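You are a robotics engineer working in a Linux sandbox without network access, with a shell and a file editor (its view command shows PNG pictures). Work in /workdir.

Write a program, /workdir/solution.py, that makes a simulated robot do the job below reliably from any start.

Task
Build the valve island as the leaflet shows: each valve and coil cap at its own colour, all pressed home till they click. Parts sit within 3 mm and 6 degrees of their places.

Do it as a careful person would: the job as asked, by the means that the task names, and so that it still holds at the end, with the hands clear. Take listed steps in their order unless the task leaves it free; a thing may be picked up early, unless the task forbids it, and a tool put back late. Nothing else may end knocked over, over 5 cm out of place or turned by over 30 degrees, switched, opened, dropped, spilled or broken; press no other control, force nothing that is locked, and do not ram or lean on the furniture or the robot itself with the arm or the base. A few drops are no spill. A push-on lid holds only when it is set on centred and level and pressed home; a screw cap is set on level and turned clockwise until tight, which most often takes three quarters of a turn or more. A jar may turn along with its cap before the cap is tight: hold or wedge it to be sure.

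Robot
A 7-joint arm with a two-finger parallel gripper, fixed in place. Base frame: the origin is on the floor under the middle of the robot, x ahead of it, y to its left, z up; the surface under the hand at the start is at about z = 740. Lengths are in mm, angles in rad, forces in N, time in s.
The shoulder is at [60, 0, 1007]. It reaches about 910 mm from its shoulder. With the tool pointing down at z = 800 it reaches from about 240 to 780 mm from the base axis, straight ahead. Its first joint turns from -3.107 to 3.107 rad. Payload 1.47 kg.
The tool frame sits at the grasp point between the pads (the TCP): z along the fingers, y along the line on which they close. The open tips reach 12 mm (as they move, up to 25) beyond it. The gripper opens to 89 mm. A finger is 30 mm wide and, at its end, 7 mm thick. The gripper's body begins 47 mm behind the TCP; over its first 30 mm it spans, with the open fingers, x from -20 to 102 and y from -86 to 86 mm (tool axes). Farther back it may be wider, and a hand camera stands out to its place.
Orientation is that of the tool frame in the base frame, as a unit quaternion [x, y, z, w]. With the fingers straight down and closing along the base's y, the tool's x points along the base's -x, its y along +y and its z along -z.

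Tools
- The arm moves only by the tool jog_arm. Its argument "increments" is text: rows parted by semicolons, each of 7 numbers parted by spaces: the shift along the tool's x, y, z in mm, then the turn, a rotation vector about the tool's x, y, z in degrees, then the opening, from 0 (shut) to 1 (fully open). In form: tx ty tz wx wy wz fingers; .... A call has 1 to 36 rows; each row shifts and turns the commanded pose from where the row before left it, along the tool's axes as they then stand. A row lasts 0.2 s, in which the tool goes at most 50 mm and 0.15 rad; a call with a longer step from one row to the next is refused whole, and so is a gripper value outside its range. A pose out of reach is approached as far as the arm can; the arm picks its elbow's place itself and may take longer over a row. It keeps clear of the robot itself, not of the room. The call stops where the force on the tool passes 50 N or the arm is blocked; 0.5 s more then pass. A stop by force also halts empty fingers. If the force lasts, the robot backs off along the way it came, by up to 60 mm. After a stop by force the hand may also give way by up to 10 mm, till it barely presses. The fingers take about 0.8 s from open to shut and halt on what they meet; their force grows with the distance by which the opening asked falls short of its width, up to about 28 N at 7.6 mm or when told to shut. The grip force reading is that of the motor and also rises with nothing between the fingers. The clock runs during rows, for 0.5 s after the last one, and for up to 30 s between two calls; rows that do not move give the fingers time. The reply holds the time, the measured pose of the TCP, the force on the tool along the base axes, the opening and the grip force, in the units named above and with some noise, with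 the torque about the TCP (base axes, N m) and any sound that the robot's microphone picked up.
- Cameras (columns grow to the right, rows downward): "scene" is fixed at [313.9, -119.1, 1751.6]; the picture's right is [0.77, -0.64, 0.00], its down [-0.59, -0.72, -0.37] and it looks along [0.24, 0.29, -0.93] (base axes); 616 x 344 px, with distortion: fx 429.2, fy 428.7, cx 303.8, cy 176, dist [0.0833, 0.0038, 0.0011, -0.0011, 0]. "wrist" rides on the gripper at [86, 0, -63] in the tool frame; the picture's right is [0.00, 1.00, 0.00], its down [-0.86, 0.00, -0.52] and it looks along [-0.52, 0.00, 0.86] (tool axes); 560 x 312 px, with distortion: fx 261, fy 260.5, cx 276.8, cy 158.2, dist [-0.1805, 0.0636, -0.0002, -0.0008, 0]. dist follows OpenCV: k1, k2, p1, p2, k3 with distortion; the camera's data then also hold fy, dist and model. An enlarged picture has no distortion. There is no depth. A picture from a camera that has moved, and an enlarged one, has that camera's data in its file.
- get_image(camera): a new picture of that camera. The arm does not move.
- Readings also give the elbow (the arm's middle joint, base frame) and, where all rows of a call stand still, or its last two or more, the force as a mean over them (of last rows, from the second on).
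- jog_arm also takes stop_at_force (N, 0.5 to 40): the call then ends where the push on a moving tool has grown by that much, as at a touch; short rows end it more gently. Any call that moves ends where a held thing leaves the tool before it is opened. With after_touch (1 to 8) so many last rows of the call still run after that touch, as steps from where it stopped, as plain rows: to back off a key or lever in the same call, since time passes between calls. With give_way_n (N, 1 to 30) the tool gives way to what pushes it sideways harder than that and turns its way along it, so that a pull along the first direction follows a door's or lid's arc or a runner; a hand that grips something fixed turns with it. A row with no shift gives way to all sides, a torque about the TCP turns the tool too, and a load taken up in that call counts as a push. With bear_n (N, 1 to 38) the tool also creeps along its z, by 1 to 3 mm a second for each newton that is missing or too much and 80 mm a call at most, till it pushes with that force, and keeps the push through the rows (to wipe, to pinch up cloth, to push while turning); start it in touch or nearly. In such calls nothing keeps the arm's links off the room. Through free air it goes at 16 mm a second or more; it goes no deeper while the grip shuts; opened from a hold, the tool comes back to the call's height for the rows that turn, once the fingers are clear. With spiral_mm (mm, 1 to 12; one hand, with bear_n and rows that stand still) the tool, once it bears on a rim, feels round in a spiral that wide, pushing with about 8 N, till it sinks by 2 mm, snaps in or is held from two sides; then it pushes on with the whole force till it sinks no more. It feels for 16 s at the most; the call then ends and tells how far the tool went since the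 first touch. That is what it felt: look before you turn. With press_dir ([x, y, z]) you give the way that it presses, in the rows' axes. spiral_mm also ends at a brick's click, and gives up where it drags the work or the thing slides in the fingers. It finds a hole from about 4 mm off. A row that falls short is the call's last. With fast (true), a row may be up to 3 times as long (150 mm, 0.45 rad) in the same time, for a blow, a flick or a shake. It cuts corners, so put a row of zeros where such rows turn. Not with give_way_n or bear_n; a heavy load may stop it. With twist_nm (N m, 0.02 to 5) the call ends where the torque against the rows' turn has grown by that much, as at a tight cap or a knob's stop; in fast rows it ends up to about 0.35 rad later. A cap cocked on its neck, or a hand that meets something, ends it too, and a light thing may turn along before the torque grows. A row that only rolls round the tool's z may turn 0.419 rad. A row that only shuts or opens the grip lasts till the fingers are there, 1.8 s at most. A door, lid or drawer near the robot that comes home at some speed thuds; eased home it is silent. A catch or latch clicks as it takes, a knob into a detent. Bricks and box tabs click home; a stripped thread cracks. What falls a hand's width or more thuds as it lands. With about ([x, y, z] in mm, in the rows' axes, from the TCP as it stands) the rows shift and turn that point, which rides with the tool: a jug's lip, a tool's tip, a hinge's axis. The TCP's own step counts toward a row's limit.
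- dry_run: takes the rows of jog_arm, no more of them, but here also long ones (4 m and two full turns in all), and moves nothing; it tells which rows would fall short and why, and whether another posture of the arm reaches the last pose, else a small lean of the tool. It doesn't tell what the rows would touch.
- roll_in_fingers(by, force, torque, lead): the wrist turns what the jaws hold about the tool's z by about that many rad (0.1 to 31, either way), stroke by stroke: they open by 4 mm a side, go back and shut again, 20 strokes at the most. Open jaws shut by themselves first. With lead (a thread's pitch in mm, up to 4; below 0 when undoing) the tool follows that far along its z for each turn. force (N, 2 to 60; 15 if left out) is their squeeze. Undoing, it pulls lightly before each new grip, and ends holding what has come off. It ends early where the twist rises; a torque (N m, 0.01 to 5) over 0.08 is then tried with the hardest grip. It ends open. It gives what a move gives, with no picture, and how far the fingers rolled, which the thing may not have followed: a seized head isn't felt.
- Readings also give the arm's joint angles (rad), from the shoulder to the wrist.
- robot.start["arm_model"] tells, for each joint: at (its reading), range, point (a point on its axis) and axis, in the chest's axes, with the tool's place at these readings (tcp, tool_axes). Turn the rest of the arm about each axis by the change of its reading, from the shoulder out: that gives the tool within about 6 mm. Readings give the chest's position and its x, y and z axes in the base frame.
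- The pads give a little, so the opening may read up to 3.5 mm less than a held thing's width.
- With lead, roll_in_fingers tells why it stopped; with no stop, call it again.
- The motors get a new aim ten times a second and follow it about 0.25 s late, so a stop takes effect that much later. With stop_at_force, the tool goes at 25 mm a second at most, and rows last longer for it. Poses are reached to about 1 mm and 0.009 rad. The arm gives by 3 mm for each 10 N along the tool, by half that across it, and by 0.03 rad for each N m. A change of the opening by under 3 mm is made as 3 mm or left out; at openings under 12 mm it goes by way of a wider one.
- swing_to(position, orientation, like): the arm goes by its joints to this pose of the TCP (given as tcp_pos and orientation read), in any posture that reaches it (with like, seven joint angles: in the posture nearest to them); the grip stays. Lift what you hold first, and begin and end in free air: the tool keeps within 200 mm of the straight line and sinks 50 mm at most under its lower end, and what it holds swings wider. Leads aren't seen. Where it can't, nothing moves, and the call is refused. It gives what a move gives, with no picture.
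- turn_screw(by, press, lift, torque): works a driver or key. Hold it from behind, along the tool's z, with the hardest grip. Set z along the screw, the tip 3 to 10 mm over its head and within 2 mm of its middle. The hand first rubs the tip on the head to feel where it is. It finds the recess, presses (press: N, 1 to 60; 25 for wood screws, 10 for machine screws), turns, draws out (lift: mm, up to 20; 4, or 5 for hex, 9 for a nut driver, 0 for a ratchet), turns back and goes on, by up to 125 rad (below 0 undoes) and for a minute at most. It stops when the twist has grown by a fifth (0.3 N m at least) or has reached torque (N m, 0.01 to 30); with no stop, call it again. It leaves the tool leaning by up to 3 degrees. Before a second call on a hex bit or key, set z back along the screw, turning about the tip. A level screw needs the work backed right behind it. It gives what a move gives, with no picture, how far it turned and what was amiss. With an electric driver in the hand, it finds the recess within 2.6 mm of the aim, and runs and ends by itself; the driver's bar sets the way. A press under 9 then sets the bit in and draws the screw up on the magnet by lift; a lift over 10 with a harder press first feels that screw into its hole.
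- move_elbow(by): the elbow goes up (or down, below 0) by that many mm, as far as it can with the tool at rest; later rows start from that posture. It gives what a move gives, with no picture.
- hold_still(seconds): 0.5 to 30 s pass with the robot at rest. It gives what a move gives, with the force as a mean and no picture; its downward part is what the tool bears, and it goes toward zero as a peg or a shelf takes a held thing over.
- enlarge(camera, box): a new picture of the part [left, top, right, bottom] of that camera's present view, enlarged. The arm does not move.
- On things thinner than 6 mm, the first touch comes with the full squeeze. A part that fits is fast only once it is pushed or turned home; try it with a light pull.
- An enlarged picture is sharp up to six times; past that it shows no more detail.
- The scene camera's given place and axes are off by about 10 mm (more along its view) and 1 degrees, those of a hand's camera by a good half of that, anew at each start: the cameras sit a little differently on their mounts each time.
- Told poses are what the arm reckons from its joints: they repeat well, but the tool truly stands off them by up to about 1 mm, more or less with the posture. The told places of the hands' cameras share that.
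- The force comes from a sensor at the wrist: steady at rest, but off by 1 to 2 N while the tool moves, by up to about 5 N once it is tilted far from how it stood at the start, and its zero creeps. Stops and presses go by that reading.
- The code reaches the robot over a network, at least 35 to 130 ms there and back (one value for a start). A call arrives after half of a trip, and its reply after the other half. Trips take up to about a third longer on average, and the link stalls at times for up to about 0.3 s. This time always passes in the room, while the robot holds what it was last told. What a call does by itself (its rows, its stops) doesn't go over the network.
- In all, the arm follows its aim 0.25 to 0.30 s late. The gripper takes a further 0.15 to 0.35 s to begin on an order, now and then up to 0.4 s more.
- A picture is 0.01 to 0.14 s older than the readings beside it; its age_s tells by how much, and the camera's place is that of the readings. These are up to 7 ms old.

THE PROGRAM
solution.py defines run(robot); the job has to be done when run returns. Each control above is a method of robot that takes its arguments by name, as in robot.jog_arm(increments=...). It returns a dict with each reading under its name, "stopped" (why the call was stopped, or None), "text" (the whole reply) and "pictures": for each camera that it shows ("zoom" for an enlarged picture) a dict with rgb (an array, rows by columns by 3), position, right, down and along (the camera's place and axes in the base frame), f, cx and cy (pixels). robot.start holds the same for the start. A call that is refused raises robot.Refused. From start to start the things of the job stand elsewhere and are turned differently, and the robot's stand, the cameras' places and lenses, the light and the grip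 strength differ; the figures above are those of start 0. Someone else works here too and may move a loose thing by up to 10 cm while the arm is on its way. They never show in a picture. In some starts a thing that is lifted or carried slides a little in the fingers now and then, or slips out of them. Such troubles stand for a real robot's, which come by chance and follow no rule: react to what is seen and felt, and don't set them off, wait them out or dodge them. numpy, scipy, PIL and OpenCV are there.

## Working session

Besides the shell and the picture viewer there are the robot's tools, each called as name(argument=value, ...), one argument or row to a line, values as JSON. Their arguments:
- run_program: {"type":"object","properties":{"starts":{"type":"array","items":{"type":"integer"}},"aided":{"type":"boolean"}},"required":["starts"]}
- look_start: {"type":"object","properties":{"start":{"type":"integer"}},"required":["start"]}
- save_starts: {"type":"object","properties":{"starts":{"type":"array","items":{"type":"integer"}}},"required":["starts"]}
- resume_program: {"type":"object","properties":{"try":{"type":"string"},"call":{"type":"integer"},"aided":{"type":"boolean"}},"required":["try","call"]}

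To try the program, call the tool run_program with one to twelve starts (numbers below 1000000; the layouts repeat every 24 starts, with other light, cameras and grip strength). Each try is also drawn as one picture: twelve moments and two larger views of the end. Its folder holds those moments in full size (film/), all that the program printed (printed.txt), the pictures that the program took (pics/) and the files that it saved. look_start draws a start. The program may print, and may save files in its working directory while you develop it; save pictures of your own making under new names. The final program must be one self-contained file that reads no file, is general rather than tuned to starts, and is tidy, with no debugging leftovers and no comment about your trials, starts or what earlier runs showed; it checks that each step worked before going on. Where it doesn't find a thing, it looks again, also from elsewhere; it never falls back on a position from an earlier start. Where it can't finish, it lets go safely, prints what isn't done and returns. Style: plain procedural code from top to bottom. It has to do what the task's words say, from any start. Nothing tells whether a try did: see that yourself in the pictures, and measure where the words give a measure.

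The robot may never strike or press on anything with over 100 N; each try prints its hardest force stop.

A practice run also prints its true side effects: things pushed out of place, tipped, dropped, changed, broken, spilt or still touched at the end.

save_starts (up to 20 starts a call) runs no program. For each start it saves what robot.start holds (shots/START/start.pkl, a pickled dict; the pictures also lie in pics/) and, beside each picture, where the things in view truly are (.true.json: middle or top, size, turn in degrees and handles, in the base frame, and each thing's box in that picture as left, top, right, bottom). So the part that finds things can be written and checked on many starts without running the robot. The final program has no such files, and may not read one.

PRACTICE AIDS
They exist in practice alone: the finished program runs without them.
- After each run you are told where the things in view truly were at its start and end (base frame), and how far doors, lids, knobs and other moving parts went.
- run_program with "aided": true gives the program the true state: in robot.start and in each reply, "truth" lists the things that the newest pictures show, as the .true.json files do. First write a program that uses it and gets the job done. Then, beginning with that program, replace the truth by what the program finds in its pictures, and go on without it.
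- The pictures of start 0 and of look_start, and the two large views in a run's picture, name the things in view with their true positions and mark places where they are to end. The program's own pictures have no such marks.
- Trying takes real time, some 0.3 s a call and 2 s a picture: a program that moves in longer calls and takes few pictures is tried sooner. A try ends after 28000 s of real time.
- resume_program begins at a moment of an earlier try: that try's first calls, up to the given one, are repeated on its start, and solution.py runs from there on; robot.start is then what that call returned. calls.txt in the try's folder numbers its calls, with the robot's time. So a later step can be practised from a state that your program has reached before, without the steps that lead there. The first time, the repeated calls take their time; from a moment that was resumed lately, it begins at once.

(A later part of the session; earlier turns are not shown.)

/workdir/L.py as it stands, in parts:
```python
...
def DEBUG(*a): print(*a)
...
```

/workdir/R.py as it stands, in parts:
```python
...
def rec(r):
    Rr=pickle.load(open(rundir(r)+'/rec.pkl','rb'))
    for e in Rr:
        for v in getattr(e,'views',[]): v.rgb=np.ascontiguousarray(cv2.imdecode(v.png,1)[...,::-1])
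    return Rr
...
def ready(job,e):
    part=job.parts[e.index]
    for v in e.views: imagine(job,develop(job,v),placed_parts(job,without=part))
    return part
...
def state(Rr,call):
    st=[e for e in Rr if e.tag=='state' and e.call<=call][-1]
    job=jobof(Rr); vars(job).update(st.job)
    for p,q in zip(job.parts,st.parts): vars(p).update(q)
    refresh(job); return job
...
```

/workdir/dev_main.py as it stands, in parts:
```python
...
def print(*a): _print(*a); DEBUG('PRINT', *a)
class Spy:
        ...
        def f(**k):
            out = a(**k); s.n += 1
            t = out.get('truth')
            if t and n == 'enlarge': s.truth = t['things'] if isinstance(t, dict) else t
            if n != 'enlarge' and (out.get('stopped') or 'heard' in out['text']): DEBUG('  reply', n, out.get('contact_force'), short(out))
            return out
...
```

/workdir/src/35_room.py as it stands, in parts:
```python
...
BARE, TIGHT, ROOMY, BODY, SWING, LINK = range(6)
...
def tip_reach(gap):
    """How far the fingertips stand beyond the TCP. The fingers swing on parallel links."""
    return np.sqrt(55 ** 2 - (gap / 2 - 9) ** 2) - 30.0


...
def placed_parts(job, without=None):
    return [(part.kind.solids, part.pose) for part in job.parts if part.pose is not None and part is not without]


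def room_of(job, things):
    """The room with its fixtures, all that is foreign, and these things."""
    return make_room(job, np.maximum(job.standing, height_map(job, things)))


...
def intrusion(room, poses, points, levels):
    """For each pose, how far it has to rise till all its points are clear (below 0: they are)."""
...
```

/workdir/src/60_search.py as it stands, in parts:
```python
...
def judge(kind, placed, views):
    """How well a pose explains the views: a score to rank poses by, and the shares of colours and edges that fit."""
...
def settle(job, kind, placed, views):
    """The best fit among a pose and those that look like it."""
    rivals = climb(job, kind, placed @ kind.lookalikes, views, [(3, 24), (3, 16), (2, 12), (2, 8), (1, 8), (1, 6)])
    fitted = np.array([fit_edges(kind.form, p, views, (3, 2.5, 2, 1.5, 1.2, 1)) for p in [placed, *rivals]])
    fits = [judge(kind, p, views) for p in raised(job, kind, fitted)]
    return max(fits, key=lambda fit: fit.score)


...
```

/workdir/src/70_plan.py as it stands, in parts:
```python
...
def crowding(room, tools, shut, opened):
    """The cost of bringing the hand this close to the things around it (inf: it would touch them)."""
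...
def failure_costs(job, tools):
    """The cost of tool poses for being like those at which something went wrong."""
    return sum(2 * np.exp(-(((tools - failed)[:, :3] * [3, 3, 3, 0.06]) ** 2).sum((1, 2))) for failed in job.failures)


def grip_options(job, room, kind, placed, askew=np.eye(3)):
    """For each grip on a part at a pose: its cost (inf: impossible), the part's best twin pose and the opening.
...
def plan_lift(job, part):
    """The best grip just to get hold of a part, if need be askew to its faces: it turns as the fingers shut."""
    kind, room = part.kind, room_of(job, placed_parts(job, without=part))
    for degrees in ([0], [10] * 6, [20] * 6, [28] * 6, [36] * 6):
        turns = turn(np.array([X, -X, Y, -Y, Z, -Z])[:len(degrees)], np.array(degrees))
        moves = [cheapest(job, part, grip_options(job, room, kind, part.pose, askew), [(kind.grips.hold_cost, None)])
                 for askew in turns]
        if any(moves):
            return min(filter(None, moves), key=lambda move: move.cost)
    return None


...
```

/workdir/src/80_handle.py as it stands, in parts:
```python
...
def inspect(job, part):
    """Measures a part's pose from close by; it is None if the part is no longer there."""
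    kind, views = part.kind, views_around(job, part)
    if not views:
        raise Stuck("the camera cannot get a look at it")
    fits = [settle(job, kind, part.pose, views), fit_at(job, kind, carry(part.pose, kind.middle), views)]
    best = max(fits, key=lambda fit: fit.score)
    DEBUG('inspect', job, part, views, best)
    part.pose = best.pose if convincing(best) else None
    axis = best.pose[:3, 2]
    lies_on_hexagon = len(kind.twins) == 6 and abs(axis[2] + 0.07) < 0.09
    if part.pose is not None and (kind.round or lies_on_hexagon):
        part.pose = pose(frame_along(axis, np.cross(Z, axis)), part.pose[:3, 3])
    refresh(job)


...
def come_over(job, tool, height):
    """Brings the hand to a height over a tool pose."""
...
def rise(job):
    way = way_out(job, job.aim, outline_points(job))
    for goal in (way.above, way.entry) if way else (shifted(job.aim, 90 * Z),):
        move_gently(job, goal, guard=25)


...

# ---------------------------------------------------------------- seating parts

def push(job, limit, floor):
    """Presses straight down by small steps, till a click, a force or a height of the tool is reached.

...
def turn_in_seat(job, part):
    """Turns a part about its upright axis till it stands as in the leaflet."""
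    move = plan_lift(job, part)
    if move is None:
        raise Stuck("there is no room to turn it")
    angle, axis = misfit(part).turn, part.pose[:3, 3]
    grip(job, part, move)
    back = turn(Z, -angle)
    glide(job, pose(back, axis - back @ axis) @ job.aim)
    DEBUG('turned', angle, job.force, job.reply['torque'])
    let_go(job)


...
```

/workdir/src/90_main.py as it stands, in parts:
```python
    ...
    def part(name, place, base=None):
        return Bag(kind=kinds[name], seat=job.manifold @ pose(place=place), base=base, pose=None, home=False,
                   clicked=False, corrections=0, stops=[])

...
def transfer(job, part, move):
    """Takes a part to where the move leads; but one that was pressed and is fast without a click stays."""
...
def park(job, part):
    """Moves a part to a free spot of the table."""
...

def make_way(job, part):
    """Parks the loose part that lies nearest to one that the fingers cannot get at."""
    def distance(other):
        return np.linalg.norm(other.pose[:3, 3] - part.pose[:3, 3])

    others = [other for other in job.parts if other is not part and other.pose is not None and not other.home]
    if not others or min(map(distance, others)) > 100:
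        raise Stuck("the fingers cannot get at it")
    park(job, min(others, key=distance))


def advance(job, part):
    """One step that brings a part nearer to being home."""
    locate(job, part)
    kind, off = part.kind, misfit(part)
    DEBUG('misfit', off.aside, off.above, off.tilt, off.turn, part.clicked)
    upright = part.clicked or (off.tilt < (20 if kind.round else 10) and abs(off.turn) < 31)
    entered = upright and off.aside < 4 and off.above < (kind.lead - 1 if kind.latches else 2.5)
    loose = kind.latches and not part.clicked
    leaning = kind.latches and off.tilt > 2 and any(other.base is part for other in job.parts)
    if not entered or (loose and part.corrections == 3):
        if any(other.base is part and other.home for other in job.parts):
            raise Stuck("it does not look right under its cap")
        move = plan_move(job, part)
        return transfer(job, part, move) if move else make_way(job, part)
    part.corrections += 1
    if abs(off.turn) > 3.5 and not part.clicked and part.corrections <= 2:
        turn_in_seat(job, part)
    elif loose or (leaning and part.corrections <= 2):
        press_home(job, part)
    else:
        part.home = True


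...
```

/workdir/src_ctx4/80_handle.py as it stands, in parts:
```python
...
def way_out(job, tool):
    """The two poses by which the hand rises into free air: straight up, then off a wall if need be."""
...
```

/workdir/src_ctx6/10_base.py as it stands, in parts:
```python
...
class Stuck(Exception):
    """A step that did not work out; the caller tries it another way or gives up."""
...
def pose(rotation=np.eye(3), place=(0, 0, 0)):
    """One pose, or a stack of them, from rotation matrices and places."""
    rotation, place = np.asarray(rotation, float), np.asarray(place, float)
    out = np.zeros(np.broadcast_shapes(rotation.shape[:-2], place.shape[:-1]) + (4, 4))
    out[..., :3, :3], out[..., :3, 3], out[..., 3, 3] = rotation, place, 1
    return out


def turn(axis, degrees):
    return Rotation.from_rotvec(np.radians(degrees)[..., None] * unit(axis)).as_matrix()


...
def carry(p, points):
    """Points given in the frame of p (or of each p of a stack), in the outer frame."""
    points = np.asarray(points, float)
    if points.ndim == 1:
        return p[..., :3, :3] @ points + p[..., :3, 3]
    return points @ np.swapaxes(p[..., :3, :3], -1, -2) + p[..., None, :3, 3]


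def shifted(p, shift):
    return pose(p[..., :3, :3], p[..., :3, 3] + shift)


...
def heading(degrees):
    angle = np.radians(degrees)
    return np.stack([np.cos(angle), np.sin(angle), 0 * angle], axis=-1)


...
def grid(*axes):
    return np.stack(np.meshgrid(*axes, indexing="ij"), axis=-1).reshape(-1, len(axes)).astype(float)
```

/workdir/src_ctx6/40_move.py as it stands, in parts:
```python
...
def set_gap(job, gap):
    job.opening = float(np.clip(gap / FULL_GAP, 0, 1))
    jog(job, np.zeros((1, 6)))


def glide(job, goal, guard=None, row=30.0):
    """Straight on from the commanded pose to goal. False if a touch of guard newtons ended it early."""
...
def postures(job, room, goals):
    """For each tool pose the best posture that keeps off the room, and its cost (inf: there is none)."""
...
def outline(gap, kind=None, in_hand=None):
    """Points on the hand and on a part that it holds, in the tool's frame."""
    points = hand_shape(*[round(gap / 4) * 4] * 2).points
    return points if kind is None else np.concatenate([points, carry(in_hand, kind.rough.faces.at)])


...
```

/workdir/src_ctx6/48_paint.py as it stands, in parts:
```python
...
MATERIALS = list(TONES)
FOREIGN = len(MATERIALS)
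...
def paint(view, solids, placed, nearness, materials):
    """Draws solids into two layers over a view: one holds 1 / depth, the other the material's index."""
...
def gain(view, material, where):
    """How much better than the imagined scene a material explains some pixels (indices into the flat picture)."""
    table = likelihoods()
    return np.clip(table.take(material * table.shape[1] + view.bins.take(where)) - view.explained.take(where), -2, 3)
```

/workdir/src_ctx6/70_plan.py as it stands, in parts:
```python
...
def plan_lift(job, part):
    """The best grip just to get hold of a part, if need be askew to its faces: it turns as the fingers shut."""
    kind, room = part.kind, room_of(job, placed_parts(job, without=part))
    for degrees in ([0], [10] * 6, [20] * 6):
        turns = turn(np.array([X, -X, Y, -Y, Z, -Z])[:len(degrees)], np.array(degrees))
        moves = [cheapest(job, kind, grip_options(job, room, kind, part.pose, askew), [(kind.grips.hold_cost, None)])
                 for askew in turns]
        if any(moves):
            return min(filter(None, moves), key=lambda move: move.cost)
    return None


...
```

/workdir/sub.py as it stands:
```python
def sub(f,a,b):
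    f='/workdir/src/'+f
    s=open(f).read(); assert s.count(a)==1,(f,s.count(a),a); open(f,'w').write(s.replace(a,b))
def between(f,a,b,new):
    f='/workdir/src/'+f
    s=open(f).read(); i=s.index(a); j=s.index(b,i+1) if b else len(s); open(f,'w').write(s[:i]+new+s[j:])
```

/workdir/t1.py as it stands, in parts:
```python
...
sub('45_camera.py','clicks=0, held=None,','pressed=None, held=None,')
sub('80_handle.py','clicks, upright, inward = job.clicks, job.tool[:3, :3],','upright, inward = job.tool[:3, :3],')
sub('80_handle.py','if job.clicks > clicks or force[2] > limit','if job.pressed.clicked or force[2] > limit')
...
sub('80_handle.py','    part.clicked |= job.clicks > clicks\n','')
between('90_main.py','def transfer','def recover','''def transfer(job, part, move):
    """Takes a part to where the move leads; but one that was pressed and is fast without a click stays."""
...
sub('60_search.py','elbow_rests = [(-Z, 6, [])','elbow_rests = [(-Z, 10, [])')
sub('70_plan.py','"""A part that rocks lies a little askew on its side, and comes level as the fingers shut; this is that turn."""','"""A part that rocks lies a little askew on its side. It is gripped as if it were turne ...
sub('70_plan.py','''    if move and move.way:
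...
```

View /workdir/v/a.png

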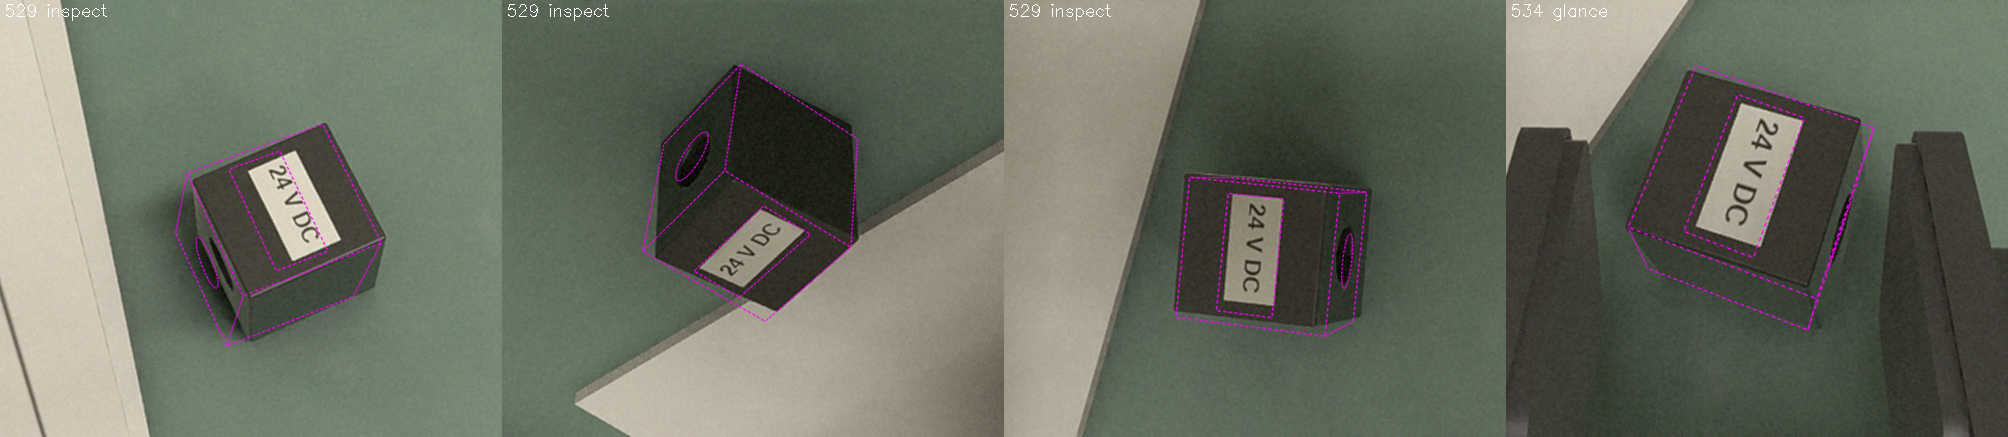

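```bash
cd /workdir && python3 - <<'E'
from sub import *
sub('70_plan.py', "for degrees in ([0], [10] * 6, [20] * 6, [28] * 6, [36] * 6):", "for degrees in ([0], [10] * 6, [20] * 6):")
sub('80_handle.py', """    best = max(fits, key=lambda fit: fit.score)
    DEBUG('inspect'""", """    best = max(fits, key=lambda fit: fit.score)
    for _ in range(3):
        if best.edges < 0.5:
            best = max(best, settle(job, kind, best.pose, views), key=lambda fit: fit.score)
    DEBUG('inspect'""")
sub('80_handle.py', """

# ---------------------------------------------------------------- seating parts
""", '''

def top_of(placed, kind):
    corners = carry(placed, kind.form.corners)
    return corners[corners[:, 2] > corners[:, 2].max() - 1.5].mean(0)


def draw_out(job, part):
    """Draws a part that the fingers cannot get round into the open, with the shut fingertips on its top."""
    def merit(shift):
        way = shifted(part.pose, np.linspace(0.3, 1, 8)[:, None] * shift + 2 * Z)
        if intrusion(others, way, part.kind.bulk, BARE).max() > 0:
            return -np.inf
        return -min(9, grip_options(job, others, part.kind, way[-1]).cost.min()) - np.linalg.norm(way[-1, :2, 3]) / 50

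    others = room_of(job, placed_parts(job, without=part))
    shift = max(50 * heading(np.arange(0, 360, 30)), key=merit)
    lean, bearing, roll = grid((0, 20, 35, 50, 62), range(0, 360, 15), (0, 90, 180, 270)).T
    turns = turn(Z, bearing) @ turn(Y, 180 - lean) @ turn(Z, roll)
    tips = carry(pose(turns), grid((-15, 0, 15), (-7, 0, 7), [tip_reach(0)]))
    lowest = tips[..., 2:] < tips[..., 2:].min(1, keepdims=True) + 0.1
    goals = pose(turns, top_of(part.pose, part.kind) - (tips * lowest).sum(1) / lowest.sum(1))
    costs = lean / 50 + failure_costs(job, goals)
    for poses in (goals, shifted(goals, shift)):
        costs += postures(job, others, poses)[1] + crowding(others, poses, 0, 0)
    for k in np.argsort(costs)[:min(20, np.isfinite(costs).sum())]:
        if way_out(job, goals[k], outline(0)):
            set_gap(job, 0)
            job.attempt = goals[k]
            come_over(job, job.attempt, 6)
            glide(job, shifted(job.aim, -10 * Z), guard=2, row=1)
            glide(job, shifted(job.aim, shift - 1.5 * Z), guard=9, row=3)
            DEBUG('drawn', shift, lean[k], job.force)
            part.pose = shifted(part.pose, shift / 2)
            return rise(job)
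    raise Stuck("the fingers cannot get at it")


# ---------------------------------------------------------------- seating parts
''')
between('90_main.py', 'def make_way(job, part):', 'def advance', '''def make_way(job, part):
    """For a part that the fingers cannot get round: parks its nearest loose neighbour, or else draws it out."""
    def distance(other):
        return np.linalg.norm(other.pose[:3, 3] - part.pose[:3, 3])

    others = [other for other in job.parts if other is not part and other.pose is not None and not other.home]
    if others and min(map(distance, others)) < 100:
        park(job, min(others, key=distance))
    else:
        draw_out(job, part)


''')
sub('90_main.py', """    if move is None:
        raise Stuck("the fingers cannot get at it")
    transfer(job, part, move)
""", """    if move:
        transfer(job, part, move)
    else:
        draw_out(job, part)
""")
E
cat > t68e.py <<'E'
from R import *
np.set_printoptions(suppress=True, linewidth=200)
for run,call in (('033_start68',640),('034_start68',529),('034_start68',546)):
    Rr=rec(run); e=[x for x in Rr if x.tag=='inspect' and x.call==call][0]
    job=state(Rr,call); part=ready(job,e); k=part.kind
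    best=judge(k,e.pose,e.views)
    for i in range(4):
        print(call,i,round(best.score),round(best.colours,2),round(best.edges,2),carry(best.pose,k.middle).round(1),best.pose[2,:3].round(2),best.pose[:2,2].round(2))
        best=max(best,settle(job,k,best.pose,e.views),key=lambda f:f.score)
E
python3 t68e.py
```

```text
640 0 3708 0.73 0.29 [867.  -12.5 760.6] [ 0.23 -0.94  0.24] [-0.25  0.94]
640 1 3854 0.74 0.29 [867.2 -12.6 760. ] [ 0.25 -0.94  0.25] [-0.24  0.94]
640 2 4105 0.76 0.29 [867.9 -14.6 758.6] [-0.4  -0.91 -0.11] [ 0.16 -0.98]
640 3 5040 0.77 0.39 [867.  -15.3 756.2] [-0.25 -0.97 -0.01] [ 0.1  -0.99]
529 0 5751 0.8 0.43 [865.6 -16.3 755.8] [ 0.01 -0.99  0.12] [-0.15  0.98]
529 1 5991 0.8 0.47 [865.6 -16.4 754.8] [ 0.01 -1.    0.07] [-0.17  0.98]
529 2 6015 0.8 0.47 [865.8 -16.2 754.5] [ 0.01 -1.    0.08] [-0.2   0.98]
529 3 6015 0.8 0.47 [865.8 -16.2 754.5] [ 0.01 -1.    0.08] [-0.2   0.98]
546 0 4836 0.78 0.42 [872.2  -9.1 755.8] [-0.06 -0.99 -0.09] [-0.05 -0.99]
546 1 5239 0.76 0.51 [871.4 -10.  756.1] [-0.02 -1.   -0.02] [-0.05 -1.  ]
546 2 5328 0.74 0.55 [870.7 -10.6 756.6] [-0. -1. -0.] [-0.04 -1.  ]
546 3 5328 0.74 0.55 [870.7 -10.6 756.6] [-0. -1. -0.] [-0.04 -1.  ]
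```

```bash
cd /workdir && cat > t68f.py <<'E'
from R import *
np.set_printoptions(suppress=True, linewidth=200)
Rr=rec('034_start68')
for call in (552,560,566):
    e=[x for x in Rr if x.tag=='inspect' and x.call==call][0]
    job=state(Rr,call); part=ready(job,e); k=part.kind
    for v in e.views:
        near,mat=v.nearness/np.float32(1.004),np.full(v.bins.shape,-1,np.int8); paint(v,k.solids,e.pose,near,mat)
        col=v.rgb*job.balance
        out=''
        for name in ('label','black'):
            w=ndimage.binary_erosion(mat==MATERIALS.index(name),iterations=3)
            if w.sum(): out+=f' {name} {np.percentile(col[w],75,axis=0).round()} gain {gain(v,MATERIALS.index(name),np.flatnonzero(w)).mean():.1f}'
        w=(mat<0)&(v.materials==0); out+=f' table {np.median(col[w],axis=0).round()} foreign share {(v.materials[mat>=0]==FOREIGN).mean():.2f}'
        print(call,out)
E
python3 t68f.py
```

```text
552  label [157. 157. 158.] gain 2.7 black [31. 31. 28.] gain 2.4 table [53. 68. 61.] foreign share 0.19
552  label [207. 206. 209.] gain 2.9 black [162. 161. 161.] gain 1.1 table [ 96. 121. 113.] foreign share 0.00
552  label [188. 188. 191.] gain 2.8 black [32. 34. 29.] gain 1.6 table [ 78. 100.  92.] foreign share 0.10
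560  label [211. 212. 215.] gain 2.9 black [39. 39. 35.] gain 2.2 table [ 89. 113. 105.] foreign share 0.00
560  label [127. 126. 121.] gain 3.0 black [32. 33. 29.] gain 1.8 table [66. 83. 76.] foreign share 0.00
560  label [202. 201. 204.] gain 2.6 black [40. 39. 35.] gain 1.2 table [79. 99. 92.] foreign share 0.15
566  label [186. 185. 188.] gain 2.6 black [35. 35. 32.] gain 1.5 table [71. 89. 82.] foreign share 0.16
566  label [210. 211. 214.] gain 2.8 black [41. 41. 38.] gain 1.9 table [ 89. 113. 105.] foreign share 0.00
566  label [206. 205. 208.] gain 2.7 black [44. 48. 43.] gain 1.3 table [ 83. 103.  97.] foreign share 0.00
```

```bash
cd /workdir && ls && ls src && wc -l src/* && cat build.sh
```

```text
L.py
R.py
ba.py
build.sh
dev_main.py
drop_test.py
e1.py
em.py
fit0.py
fits
lg.sh
lib0.py
meas.py
mont.py
old
par.sh
pics
plan_test.py
roll2.py
roll_test.py
runs
shots
slips.py
sm.py
solution.py
solution_029.py
src
src_ctx4
src_ctx5
src_ctx6
start0
sub.py
survey_test.py
t.py
t1.py
t2.py
t3.py
t4.py
t5.py
t6.py
t68.py
t68b.py
t68c.py
t68d.py
t68e.py
t68f.py
t7.py
t8.py
t9.py
tr.py
v
10_base.py
15_solids.py
20_kit.py
30_arm.py
35_room.py
40_move.py
45_camera.py
48_paint.py
50_fit.py
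55_table.py
60_search.py
70_plan.py
80_handle.py
90_main.py
   83 src/10_base.py
   82 src/15_solids.py
   70 src/20_kit.py
   52 src/30_arm.py
  111 src/35_room.py
  146 src/40_move.py
  211 src/45_camera.py
  109 src/48_paint.py
   58 src/50_fit.py
   94 src/55_table.py
  195 src/60_search.py
  181 src/70_plan.py
  355 src/80_handle.py
  182 src/90_main.py
 1929 total
#!/bin/bash
# build.sh [try call [experiment file]]
cd /workdir; cat src/[0-9]*.py dev_main.py $3 > solution.py; [ -n "$1" ] && echo "RESUME = ('$1', $2)" >> solution.py; python3 -c "import ast;ast.parse(open('solution.py').read())"; wc -l solution.py
```

```bash
cd /workdir/src && cat 10_base.py 15_solids.py 20_kit.py 30_arm.py
```

```text
from contextlib import suppress
from functools import cache
from types import SimpleNamespace as Bag

import cv2
import numpy as np
from scipy import ndimage
from scipy.optimize import least_squares
from scipy.spatial import ConvexHull
from scipy.spatial.transform import Rotation

X, Y, Z = np.eye(3)


class Stuck(Exception):
    """A step that did not work out; the caller tries it another way or gives up."""


# ---------------------------------------------------------------- poses (4 x 4 matrices, mm)

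def unit(v):
    v = np.asarray(v, float)
    return v / np.maximum(np.linalg.norm(v, axis=-1, keepdims=True), 1e-9)


def pose(rotation=np.eye(3), place=(0, 0, 0)):
    """One pose, or a stack of them, from rotation matrices and places."""
    rotation, place = np.asarray(rotation, float), np.asarray(place, float)
    out = np.zeros(np.broadcast_shapes(rotation.shape[:-2], place.shape[:-1]) + (4, 4))
    out[..., :3, :3], out[..., :3, 3], out[..., 3, 3] = rotation, place, 1
    return out


def turn(axis, degrees):
    return Rotation.from_rotvec(np.radians(degrees)[..., None] * unit(axis)).as_matrix()


def inverse(p):
    back = np.swapaxes(p[..., :3, :3], -1, -2)
    return pose(back, -(back @ p[..., :3, 3:])[..., 0])


def carry(p, points):
    """Points given in the frame of p (or of each p of a stack), in the outer frame."""
    points = np.asarray(points, float)
    if points.ndim == 1:
        return p[..., :3, :3] @ points + p[..., :3, 3]
    return points @ np.swapaxes(p[..., :3, :3], -1, -2) + p[..., None, :3, 3]


def shifted(p, shift):
    return pose(p[..., :3, :3], p[..., :3, 3] + shift)


def nudged(p, step):
    """p shifted by step[:3] and turned by the rotation vector step[3:], both in its own axes."""
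    return p @ pose(Rotation.from_rotvec(step[3:]).as_matrix(), step[:3])


def step_between(a, b):
    """The step with which nudged() takes a to b."""
    d = inverse(a) @ b
    return np.r_[d[:3, 3], Rotation.from_matrix(d[:3, :3]).as_rotvec()]


def frame_along(z, x):
    """The rotation with this z axis whose x axis lies nearest to x."""
    z = unit(z)
    y = unit(np.cross(z, x))
    return np.stack([np.cross(y, z), y, np.broadcast_to(z, y.shape)], axis=-1)


def heading(degrees):
    angle = np.radians(degrees)
    return np.stack([np.cos(angle), np.sin(angle), 0 * angle], axis=-1)


def bearing_of(vector):
    return np.degrees(np.arctan2(vector[..., 1], vector[..., 0]))


def grid(*axes):
    return np.stack(np.meshgrid(*axes, indexing="ij"), axis=-1).reshape(-1, len(axes)).astype(float)


# ---------------------------------------------------------------- shapes, as unions of convex solids

def solid(corners, material):
    hull = ConvexHull(corners)
    return Bag(corners=hull.points[hull.vertices], hull=hull, material=material, springy=False, thin=False,
               planes=np.unique(hull.equations.round(5), axis=0))


def marked(body, **marks):
    """A solid that is springy (no hold for the fingers) or thin (a part need not rest on it)."""
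    return Bag(**{**vars(body), **marks})


def block(material, xs, ys, zs):
    return solid(grid(xs, ys, zs), material)


def lathe(material, profile, place=(0, 0, 0), axis=Z, sides=20):
    """A round (or, with six sides, hexagonal) solid from (height, diameter) pairs along an axis."""
    rim = heading(np.arange(sides) * 360 / sides + 90) / 2 * (1.008 if sides > 6 else 1)
    corners = np.concatenate([rim * diameter + Z * height for height, diameter in profile])
    return solid(carry(pose(frame_along(axis, X), place), corners), material)


def depth_inside(body, points):
    return -(points @ body.planes[:, :3].T + body.planes[:, 3]).max(-1)


def shape(solids, spacing):
    """Solids with points spread over their edges and their faces, about spacing apart."""
    edges, faces = [], []
    for index, body in enumerate(solids):
        hull, normals = body.hull, body.hull.equations[:, :3]
        for f, (triangle, neighbours) in enumerate(zip(hull.simplices, hull.neighbors)):
            for k, g in enumerate(neighbours):
                if g > f and normals[f] @ normals[g] < 0.9999:
                    a, b = hull.points[np.delete(triangle, k)]
                    length = np.linalg.norm(b - a)
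                    count = int(np.ceil(length / spacing))
                    edges += [[*(a + (b - a) * (i + 0.5) / count), *unit(b - a), *normals[f], *normals[g],
                               length / count, index] for i in range(count)]
        a, b, c = hull.points[hull.simplices].transpose(1, 0, 2)
        areas = np.cumsum(np.linalg.norm(np.cross(b - a, c - a), axis=1) / 2)
        count = int(np.ceil(areas[-1] / (2 * spacing) ** 2)) + 8
        order = np.arange(count) + 0.5
        f = np.searchsorted(areas, order / count * areas[-1])
        s, t = np.sqrt(order * 0.7548777 % 1)[:, None], (order * 0.5698403 % 1)[:, None]
        points = a[f] + s * (b[f] - a[f] + t * (c[f] - b[f]))
        faces += list(np.c_[points, normals[f], np.full(count, areas[-1] / count), np.full(count, index)])

    def exposed(rows, outward):
        probes = rows[:, :3] + 0.02 * outward
        return rows[np.max([depth_inside(body, probes) for body in solids], axis=0) < 0]

    edges, faces = np.array(edges), np.array(faces)
    edges, faces = exposed(edges, edges[:, 6:9] + edges[:, 9:12]), exposed(faces, faces[:, 3:6])
    corners = np.concatenate([body.corners for body in solids])
    return Bag(solids=solids, corners=corners, middle=(corners.min(0) + corners.max(0)) / 2,
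               radius=np.linalg.norm(corners - (corners.min(0) + corners.max(0)) / 2, axis=1).max(),
               edges=Bag(at=edges[:, :3], along=edges[:, 3:6], sides=edges[:, 6:12].reshape(-1, 2, 3),
                         length=edges[:, 12], solid=edges[:, 13].astype(int)),
               faces=Bag(at=faces[:, :3], normal=faces[:, 3:6], area=faces[:, 6], solid=faces[:, 7].astype(int)))


def ray_span(body, origins, directions):
    """Where rays enter and leave a solid, in multiples of their directions (enter > leave: they miss)."""
    height = origins @ body.planes[:, :3].T + body.planes[:, 3]
    rate = directions @ body.planes[:, :3].T + 1e-9
    t = -height / rate
    return np.where(rate < 0, t, -np.inf).max(-1), np.where(rate > 0, t, np.inf).min(-1)


def hidden(solids, points, eye):
    """Which of the points are hidden from the eye by one of the solids."""
    toward = unit(eye - points)
    out = np.zeros(len(points), bool)
    for body in solids:
        enter, leave = ray_span(body, points, toward)
        out |= leave > np.maximum(enter, 0) + 0.04
    return out


# ---------------------------------------------------------------- the kit, as drawn in the leaflet
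# The manifold's frame: origin on its top face, x to the right, y to the back, z up.
# A part's frame lies likewise when it is seated, with its origin on the face that it sits on.

NOMINAL_TABLE = 740.0
MANIFOLD_HEIGHT = 32.0
STATIONS = {"green": -66.0, "blue": -22.0, "red": 22.0, "yellow": 66.0}
HOLES = np.array([(x, y, 0) for x in STATIONS.values() for y in (-16, 16)]
                 + [(-112, 0, 0), (108, -17, 0), (108, 17, 0)], float)


def peg(diameter, y=0):
    return marked(lathe("brass", [(-9, diameter - 2), (-8, diameter), (1, diameter)], (0, y, 0)), thin=True)


def hole(diameter, z, outward, place=(0, 0, 0)):
    return lathe("hole", [(z - outward, diameter), (z + outward * 0.1, diameter)], place)


def manifold_solids():
    stickers = [block(colour, (x - 20, x + 20), ys, zs) for colour, x in STATIONS.items()
                for ys, zs in (((-47, -34), (-30, -27.9)), ((-32.1, -31), (-19, -3)))]
    screws = [lathe("steel", [(-30, 9), (-24, 9)], place) for place in grid((-120, 114), (-40, 40), (0,))]
    holes = [hole(diameter, 0, 1, place) for place, diameter in zip(HOLES, [6.5, 10.5] * 4 + [10.5, 8.5, 8.5])]
    return [block("alloy", (-132, 126), (-32, 32), (-31, 0)), block("board", (-132, 126), (-48, 48), (-32, -28)),
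            *stickers, *screws, *holes]


def board_solids():
    """The board with rails for the valves, and the one with pins for coils and caps."""
    def posts(diameter, height, places):
        return [lathe("white", [(1, diameter), (height, diameter)], (x, y, 0)) for x, y in places]

    plate = block("board", (-76, 76), (-122, 122), (0, 9))
    rails = [block("white", (x - 3, x + 3), (y - 24, y + 24), (1, 20))
             for x, y in grid((-45.5, -26.5, 26.5, 45.5), (12, -78))]
    return ([plate, *rails, *posts(21, 21, [(0, 94)])],
            [plate, *posts(7.5, 18, grid((-36, 36), (30, 92))), *posts(19, 21, [(0, -90), (50, -90)]),
             *posts(5, 15, [(-50, -32), (0, -32), (50, -32), (-50, -90)])])


def valve_solids(colour):
    return [block(colour, (-11.9, 11.9), (-26.8, 26.8), (0.2, 27.9)), peg(5.5, -16), peg(9.4, 16),
            lathe("steel", [(26, 8.4), (54.2, 8.4)], (0, 10, 0)),
            lathe("steel", [(54, 6.2), (62.2, 6.2), (63, 4.6)], (0, 10, 0)),
            lathe("brass", [(26, 12.7), (32, 12.7)], (0, -18, 0), sides=6),
            lathe("navy", [(26, 9), (36, 9)], (0, -18, 0)), block("label", (-10, 10), (-26.9, -26), (15, 24))]


def coil_solids():
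    blades = [marked(block("steel", (x - 2.3, x + 2.3), (13, 19.5), (z - 0.4, z + 0.4)), thin=True)
              for x, z in ((0, 19), (-6, 10), (6, 10))]
    return [block("black", (-12, 12), (-14, 14), (0, 26)), hole(9.6, 26, 1), hole(9.6, 0, -1), *blades,
            block("label", (-10, 10), (-14.1, -13), (9.3, 19))]


def cap_solids(colour):
    return [lathe(colour, [(0, 18.8), (11, 18.8), (14, 15.6)]), hole(6.5, 0, -1)]


def silencer_solids():
    return [peg(8), lathe("brass", [(0, 17.3), (7, 17.3)], sides=6), lathe("bronze", [(6, 14.8), (26, 12), (27, 10)])]


def elbow_solids():
    collet = marked(lathe("navy", [(10, 12), (23, 12)], (0, 0, 19.5), -Y), springy=True)
    return [peg(10), lathe("brass", [(0, 19.6), (6, 19.6)], sides=6), lathe("black", [(5, 16), (26, 16), (28, 12)]),
            lathe("black", [(0, 13.3), (20.2, 13.3)], (0, 0, 19.5), -Y), collet]


# ---------------------------------------------------------------- the arm's kinematics

def read_arm(start):
    model = start["arm_model"]
    chest = pose(np.array(start["chest axes"]).T, start["chest position"])
    axes = unit(np.array(model["axis"]) @ chest[:3, :3].T)
    tool = pose(Rotation.from_matrix(np.array(model["tool_axes"]).T).as_matrix(), model["tcp"])
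    return Bag(at=np.array(model["at"]), limits=np.array(model["range"]), axes=axes,
               points=carry(chest, model["point"]), tool=chest @ tool,
               cross=np.array([np.cross(np.eye(3), axis) for axis in axes]))


def arm_frames(arm, joints):
    """A point on each joint, its axis and the tool's pose, for a stack of postures."""
    rotation, place = np.tile(np.eye(3), (len(joints), 1, 1)), np.zeros((len(joints), 3))
    points, axes = [], []
    for j, cross in enumerate(arm.cross):
        points.append(rotation @ arm.points[j] + place)
        axes.append(rotation @ arm.axes[j])
        angle = (joints[:, j] - arm.at[j])[:, None, None]
        rotation = rotation @ (np.eye(3) + np.sin(angle) * cross + (1 - np.cos(angle)) * (cross @ cross))
        place = points[-1] - rotation @ arm.points[j]
    return np.stack(points, 1), np.stack(axes, 1), pose(rotation, place) @ arm.tool


def solve_joints(arm, goals, joints, swivel=None, margin=1.0, rounds=30):
    """Postures for a stack of tool poses, begun from the given ones, and which of them are good.

    A good posture reaches its pose, is neither stretched out nor leaning back, and has a margin in every joint.
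    With swivel, the third joint is drawn toward that angle, which sets the elbow's place.
    """
    joints = np.array(np.broadcast_to(joints, (len(goals), 7)))
    for step in range(rounds):
        points, axes, tool = arm_frames(arm, joints)
        twist = Rotation.from_matrix(goals[:, :3, :3] @ np.swapaxes(tool[:, :3, :3], 1, 2)).as_rotvec()
        error = np.c_[(goals[:, :3, 3] - tool[:, :3, 3]) / 300, twist]
        rates = np.concatenate([np.cross(axes, tool[:, None, :3, 3] - points) / 300, axes], axis=2)
        pull = np.zeros_like(joints)
        if swivel is not None and step < rounds - 4:
            pull[:, 2] = 0.6 * (swivel - joints[:, 2])
        square = np.swapaxes(rates, 1, 2) @ rates
        wanted = error - (pull[:, None] @ rates)[:, 0]
        change = pull + (rates @ np.linalg.solve(square + 0.002 * np.eye(6), wanted[..., None]))[..., 0]
        joints += change / np.maximum(1, np.abs(change).max(1, keepdims=True) / 0.5)
        joints[:, 1::2] = np.clip(joints[:, 1::2], *arm.limits[1::2].T)
    joints[:, ::2] = (joints[:, ::2] + np.pi) % (2 * np.pi) - np.pi
    room = np.minimum(joints - arm.limits[:, 0], arm.limits[:, 1] - joints).min(1)
    bent = np.linalg.eigvalsh(square)[:, 0]
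    good = (np.abs(error).max(1) < 0.002) & (room > 0.15 * margin) & (bent > 0.008 * margin)
    return joints, good & (joints[:, 1] > -0.7)
```

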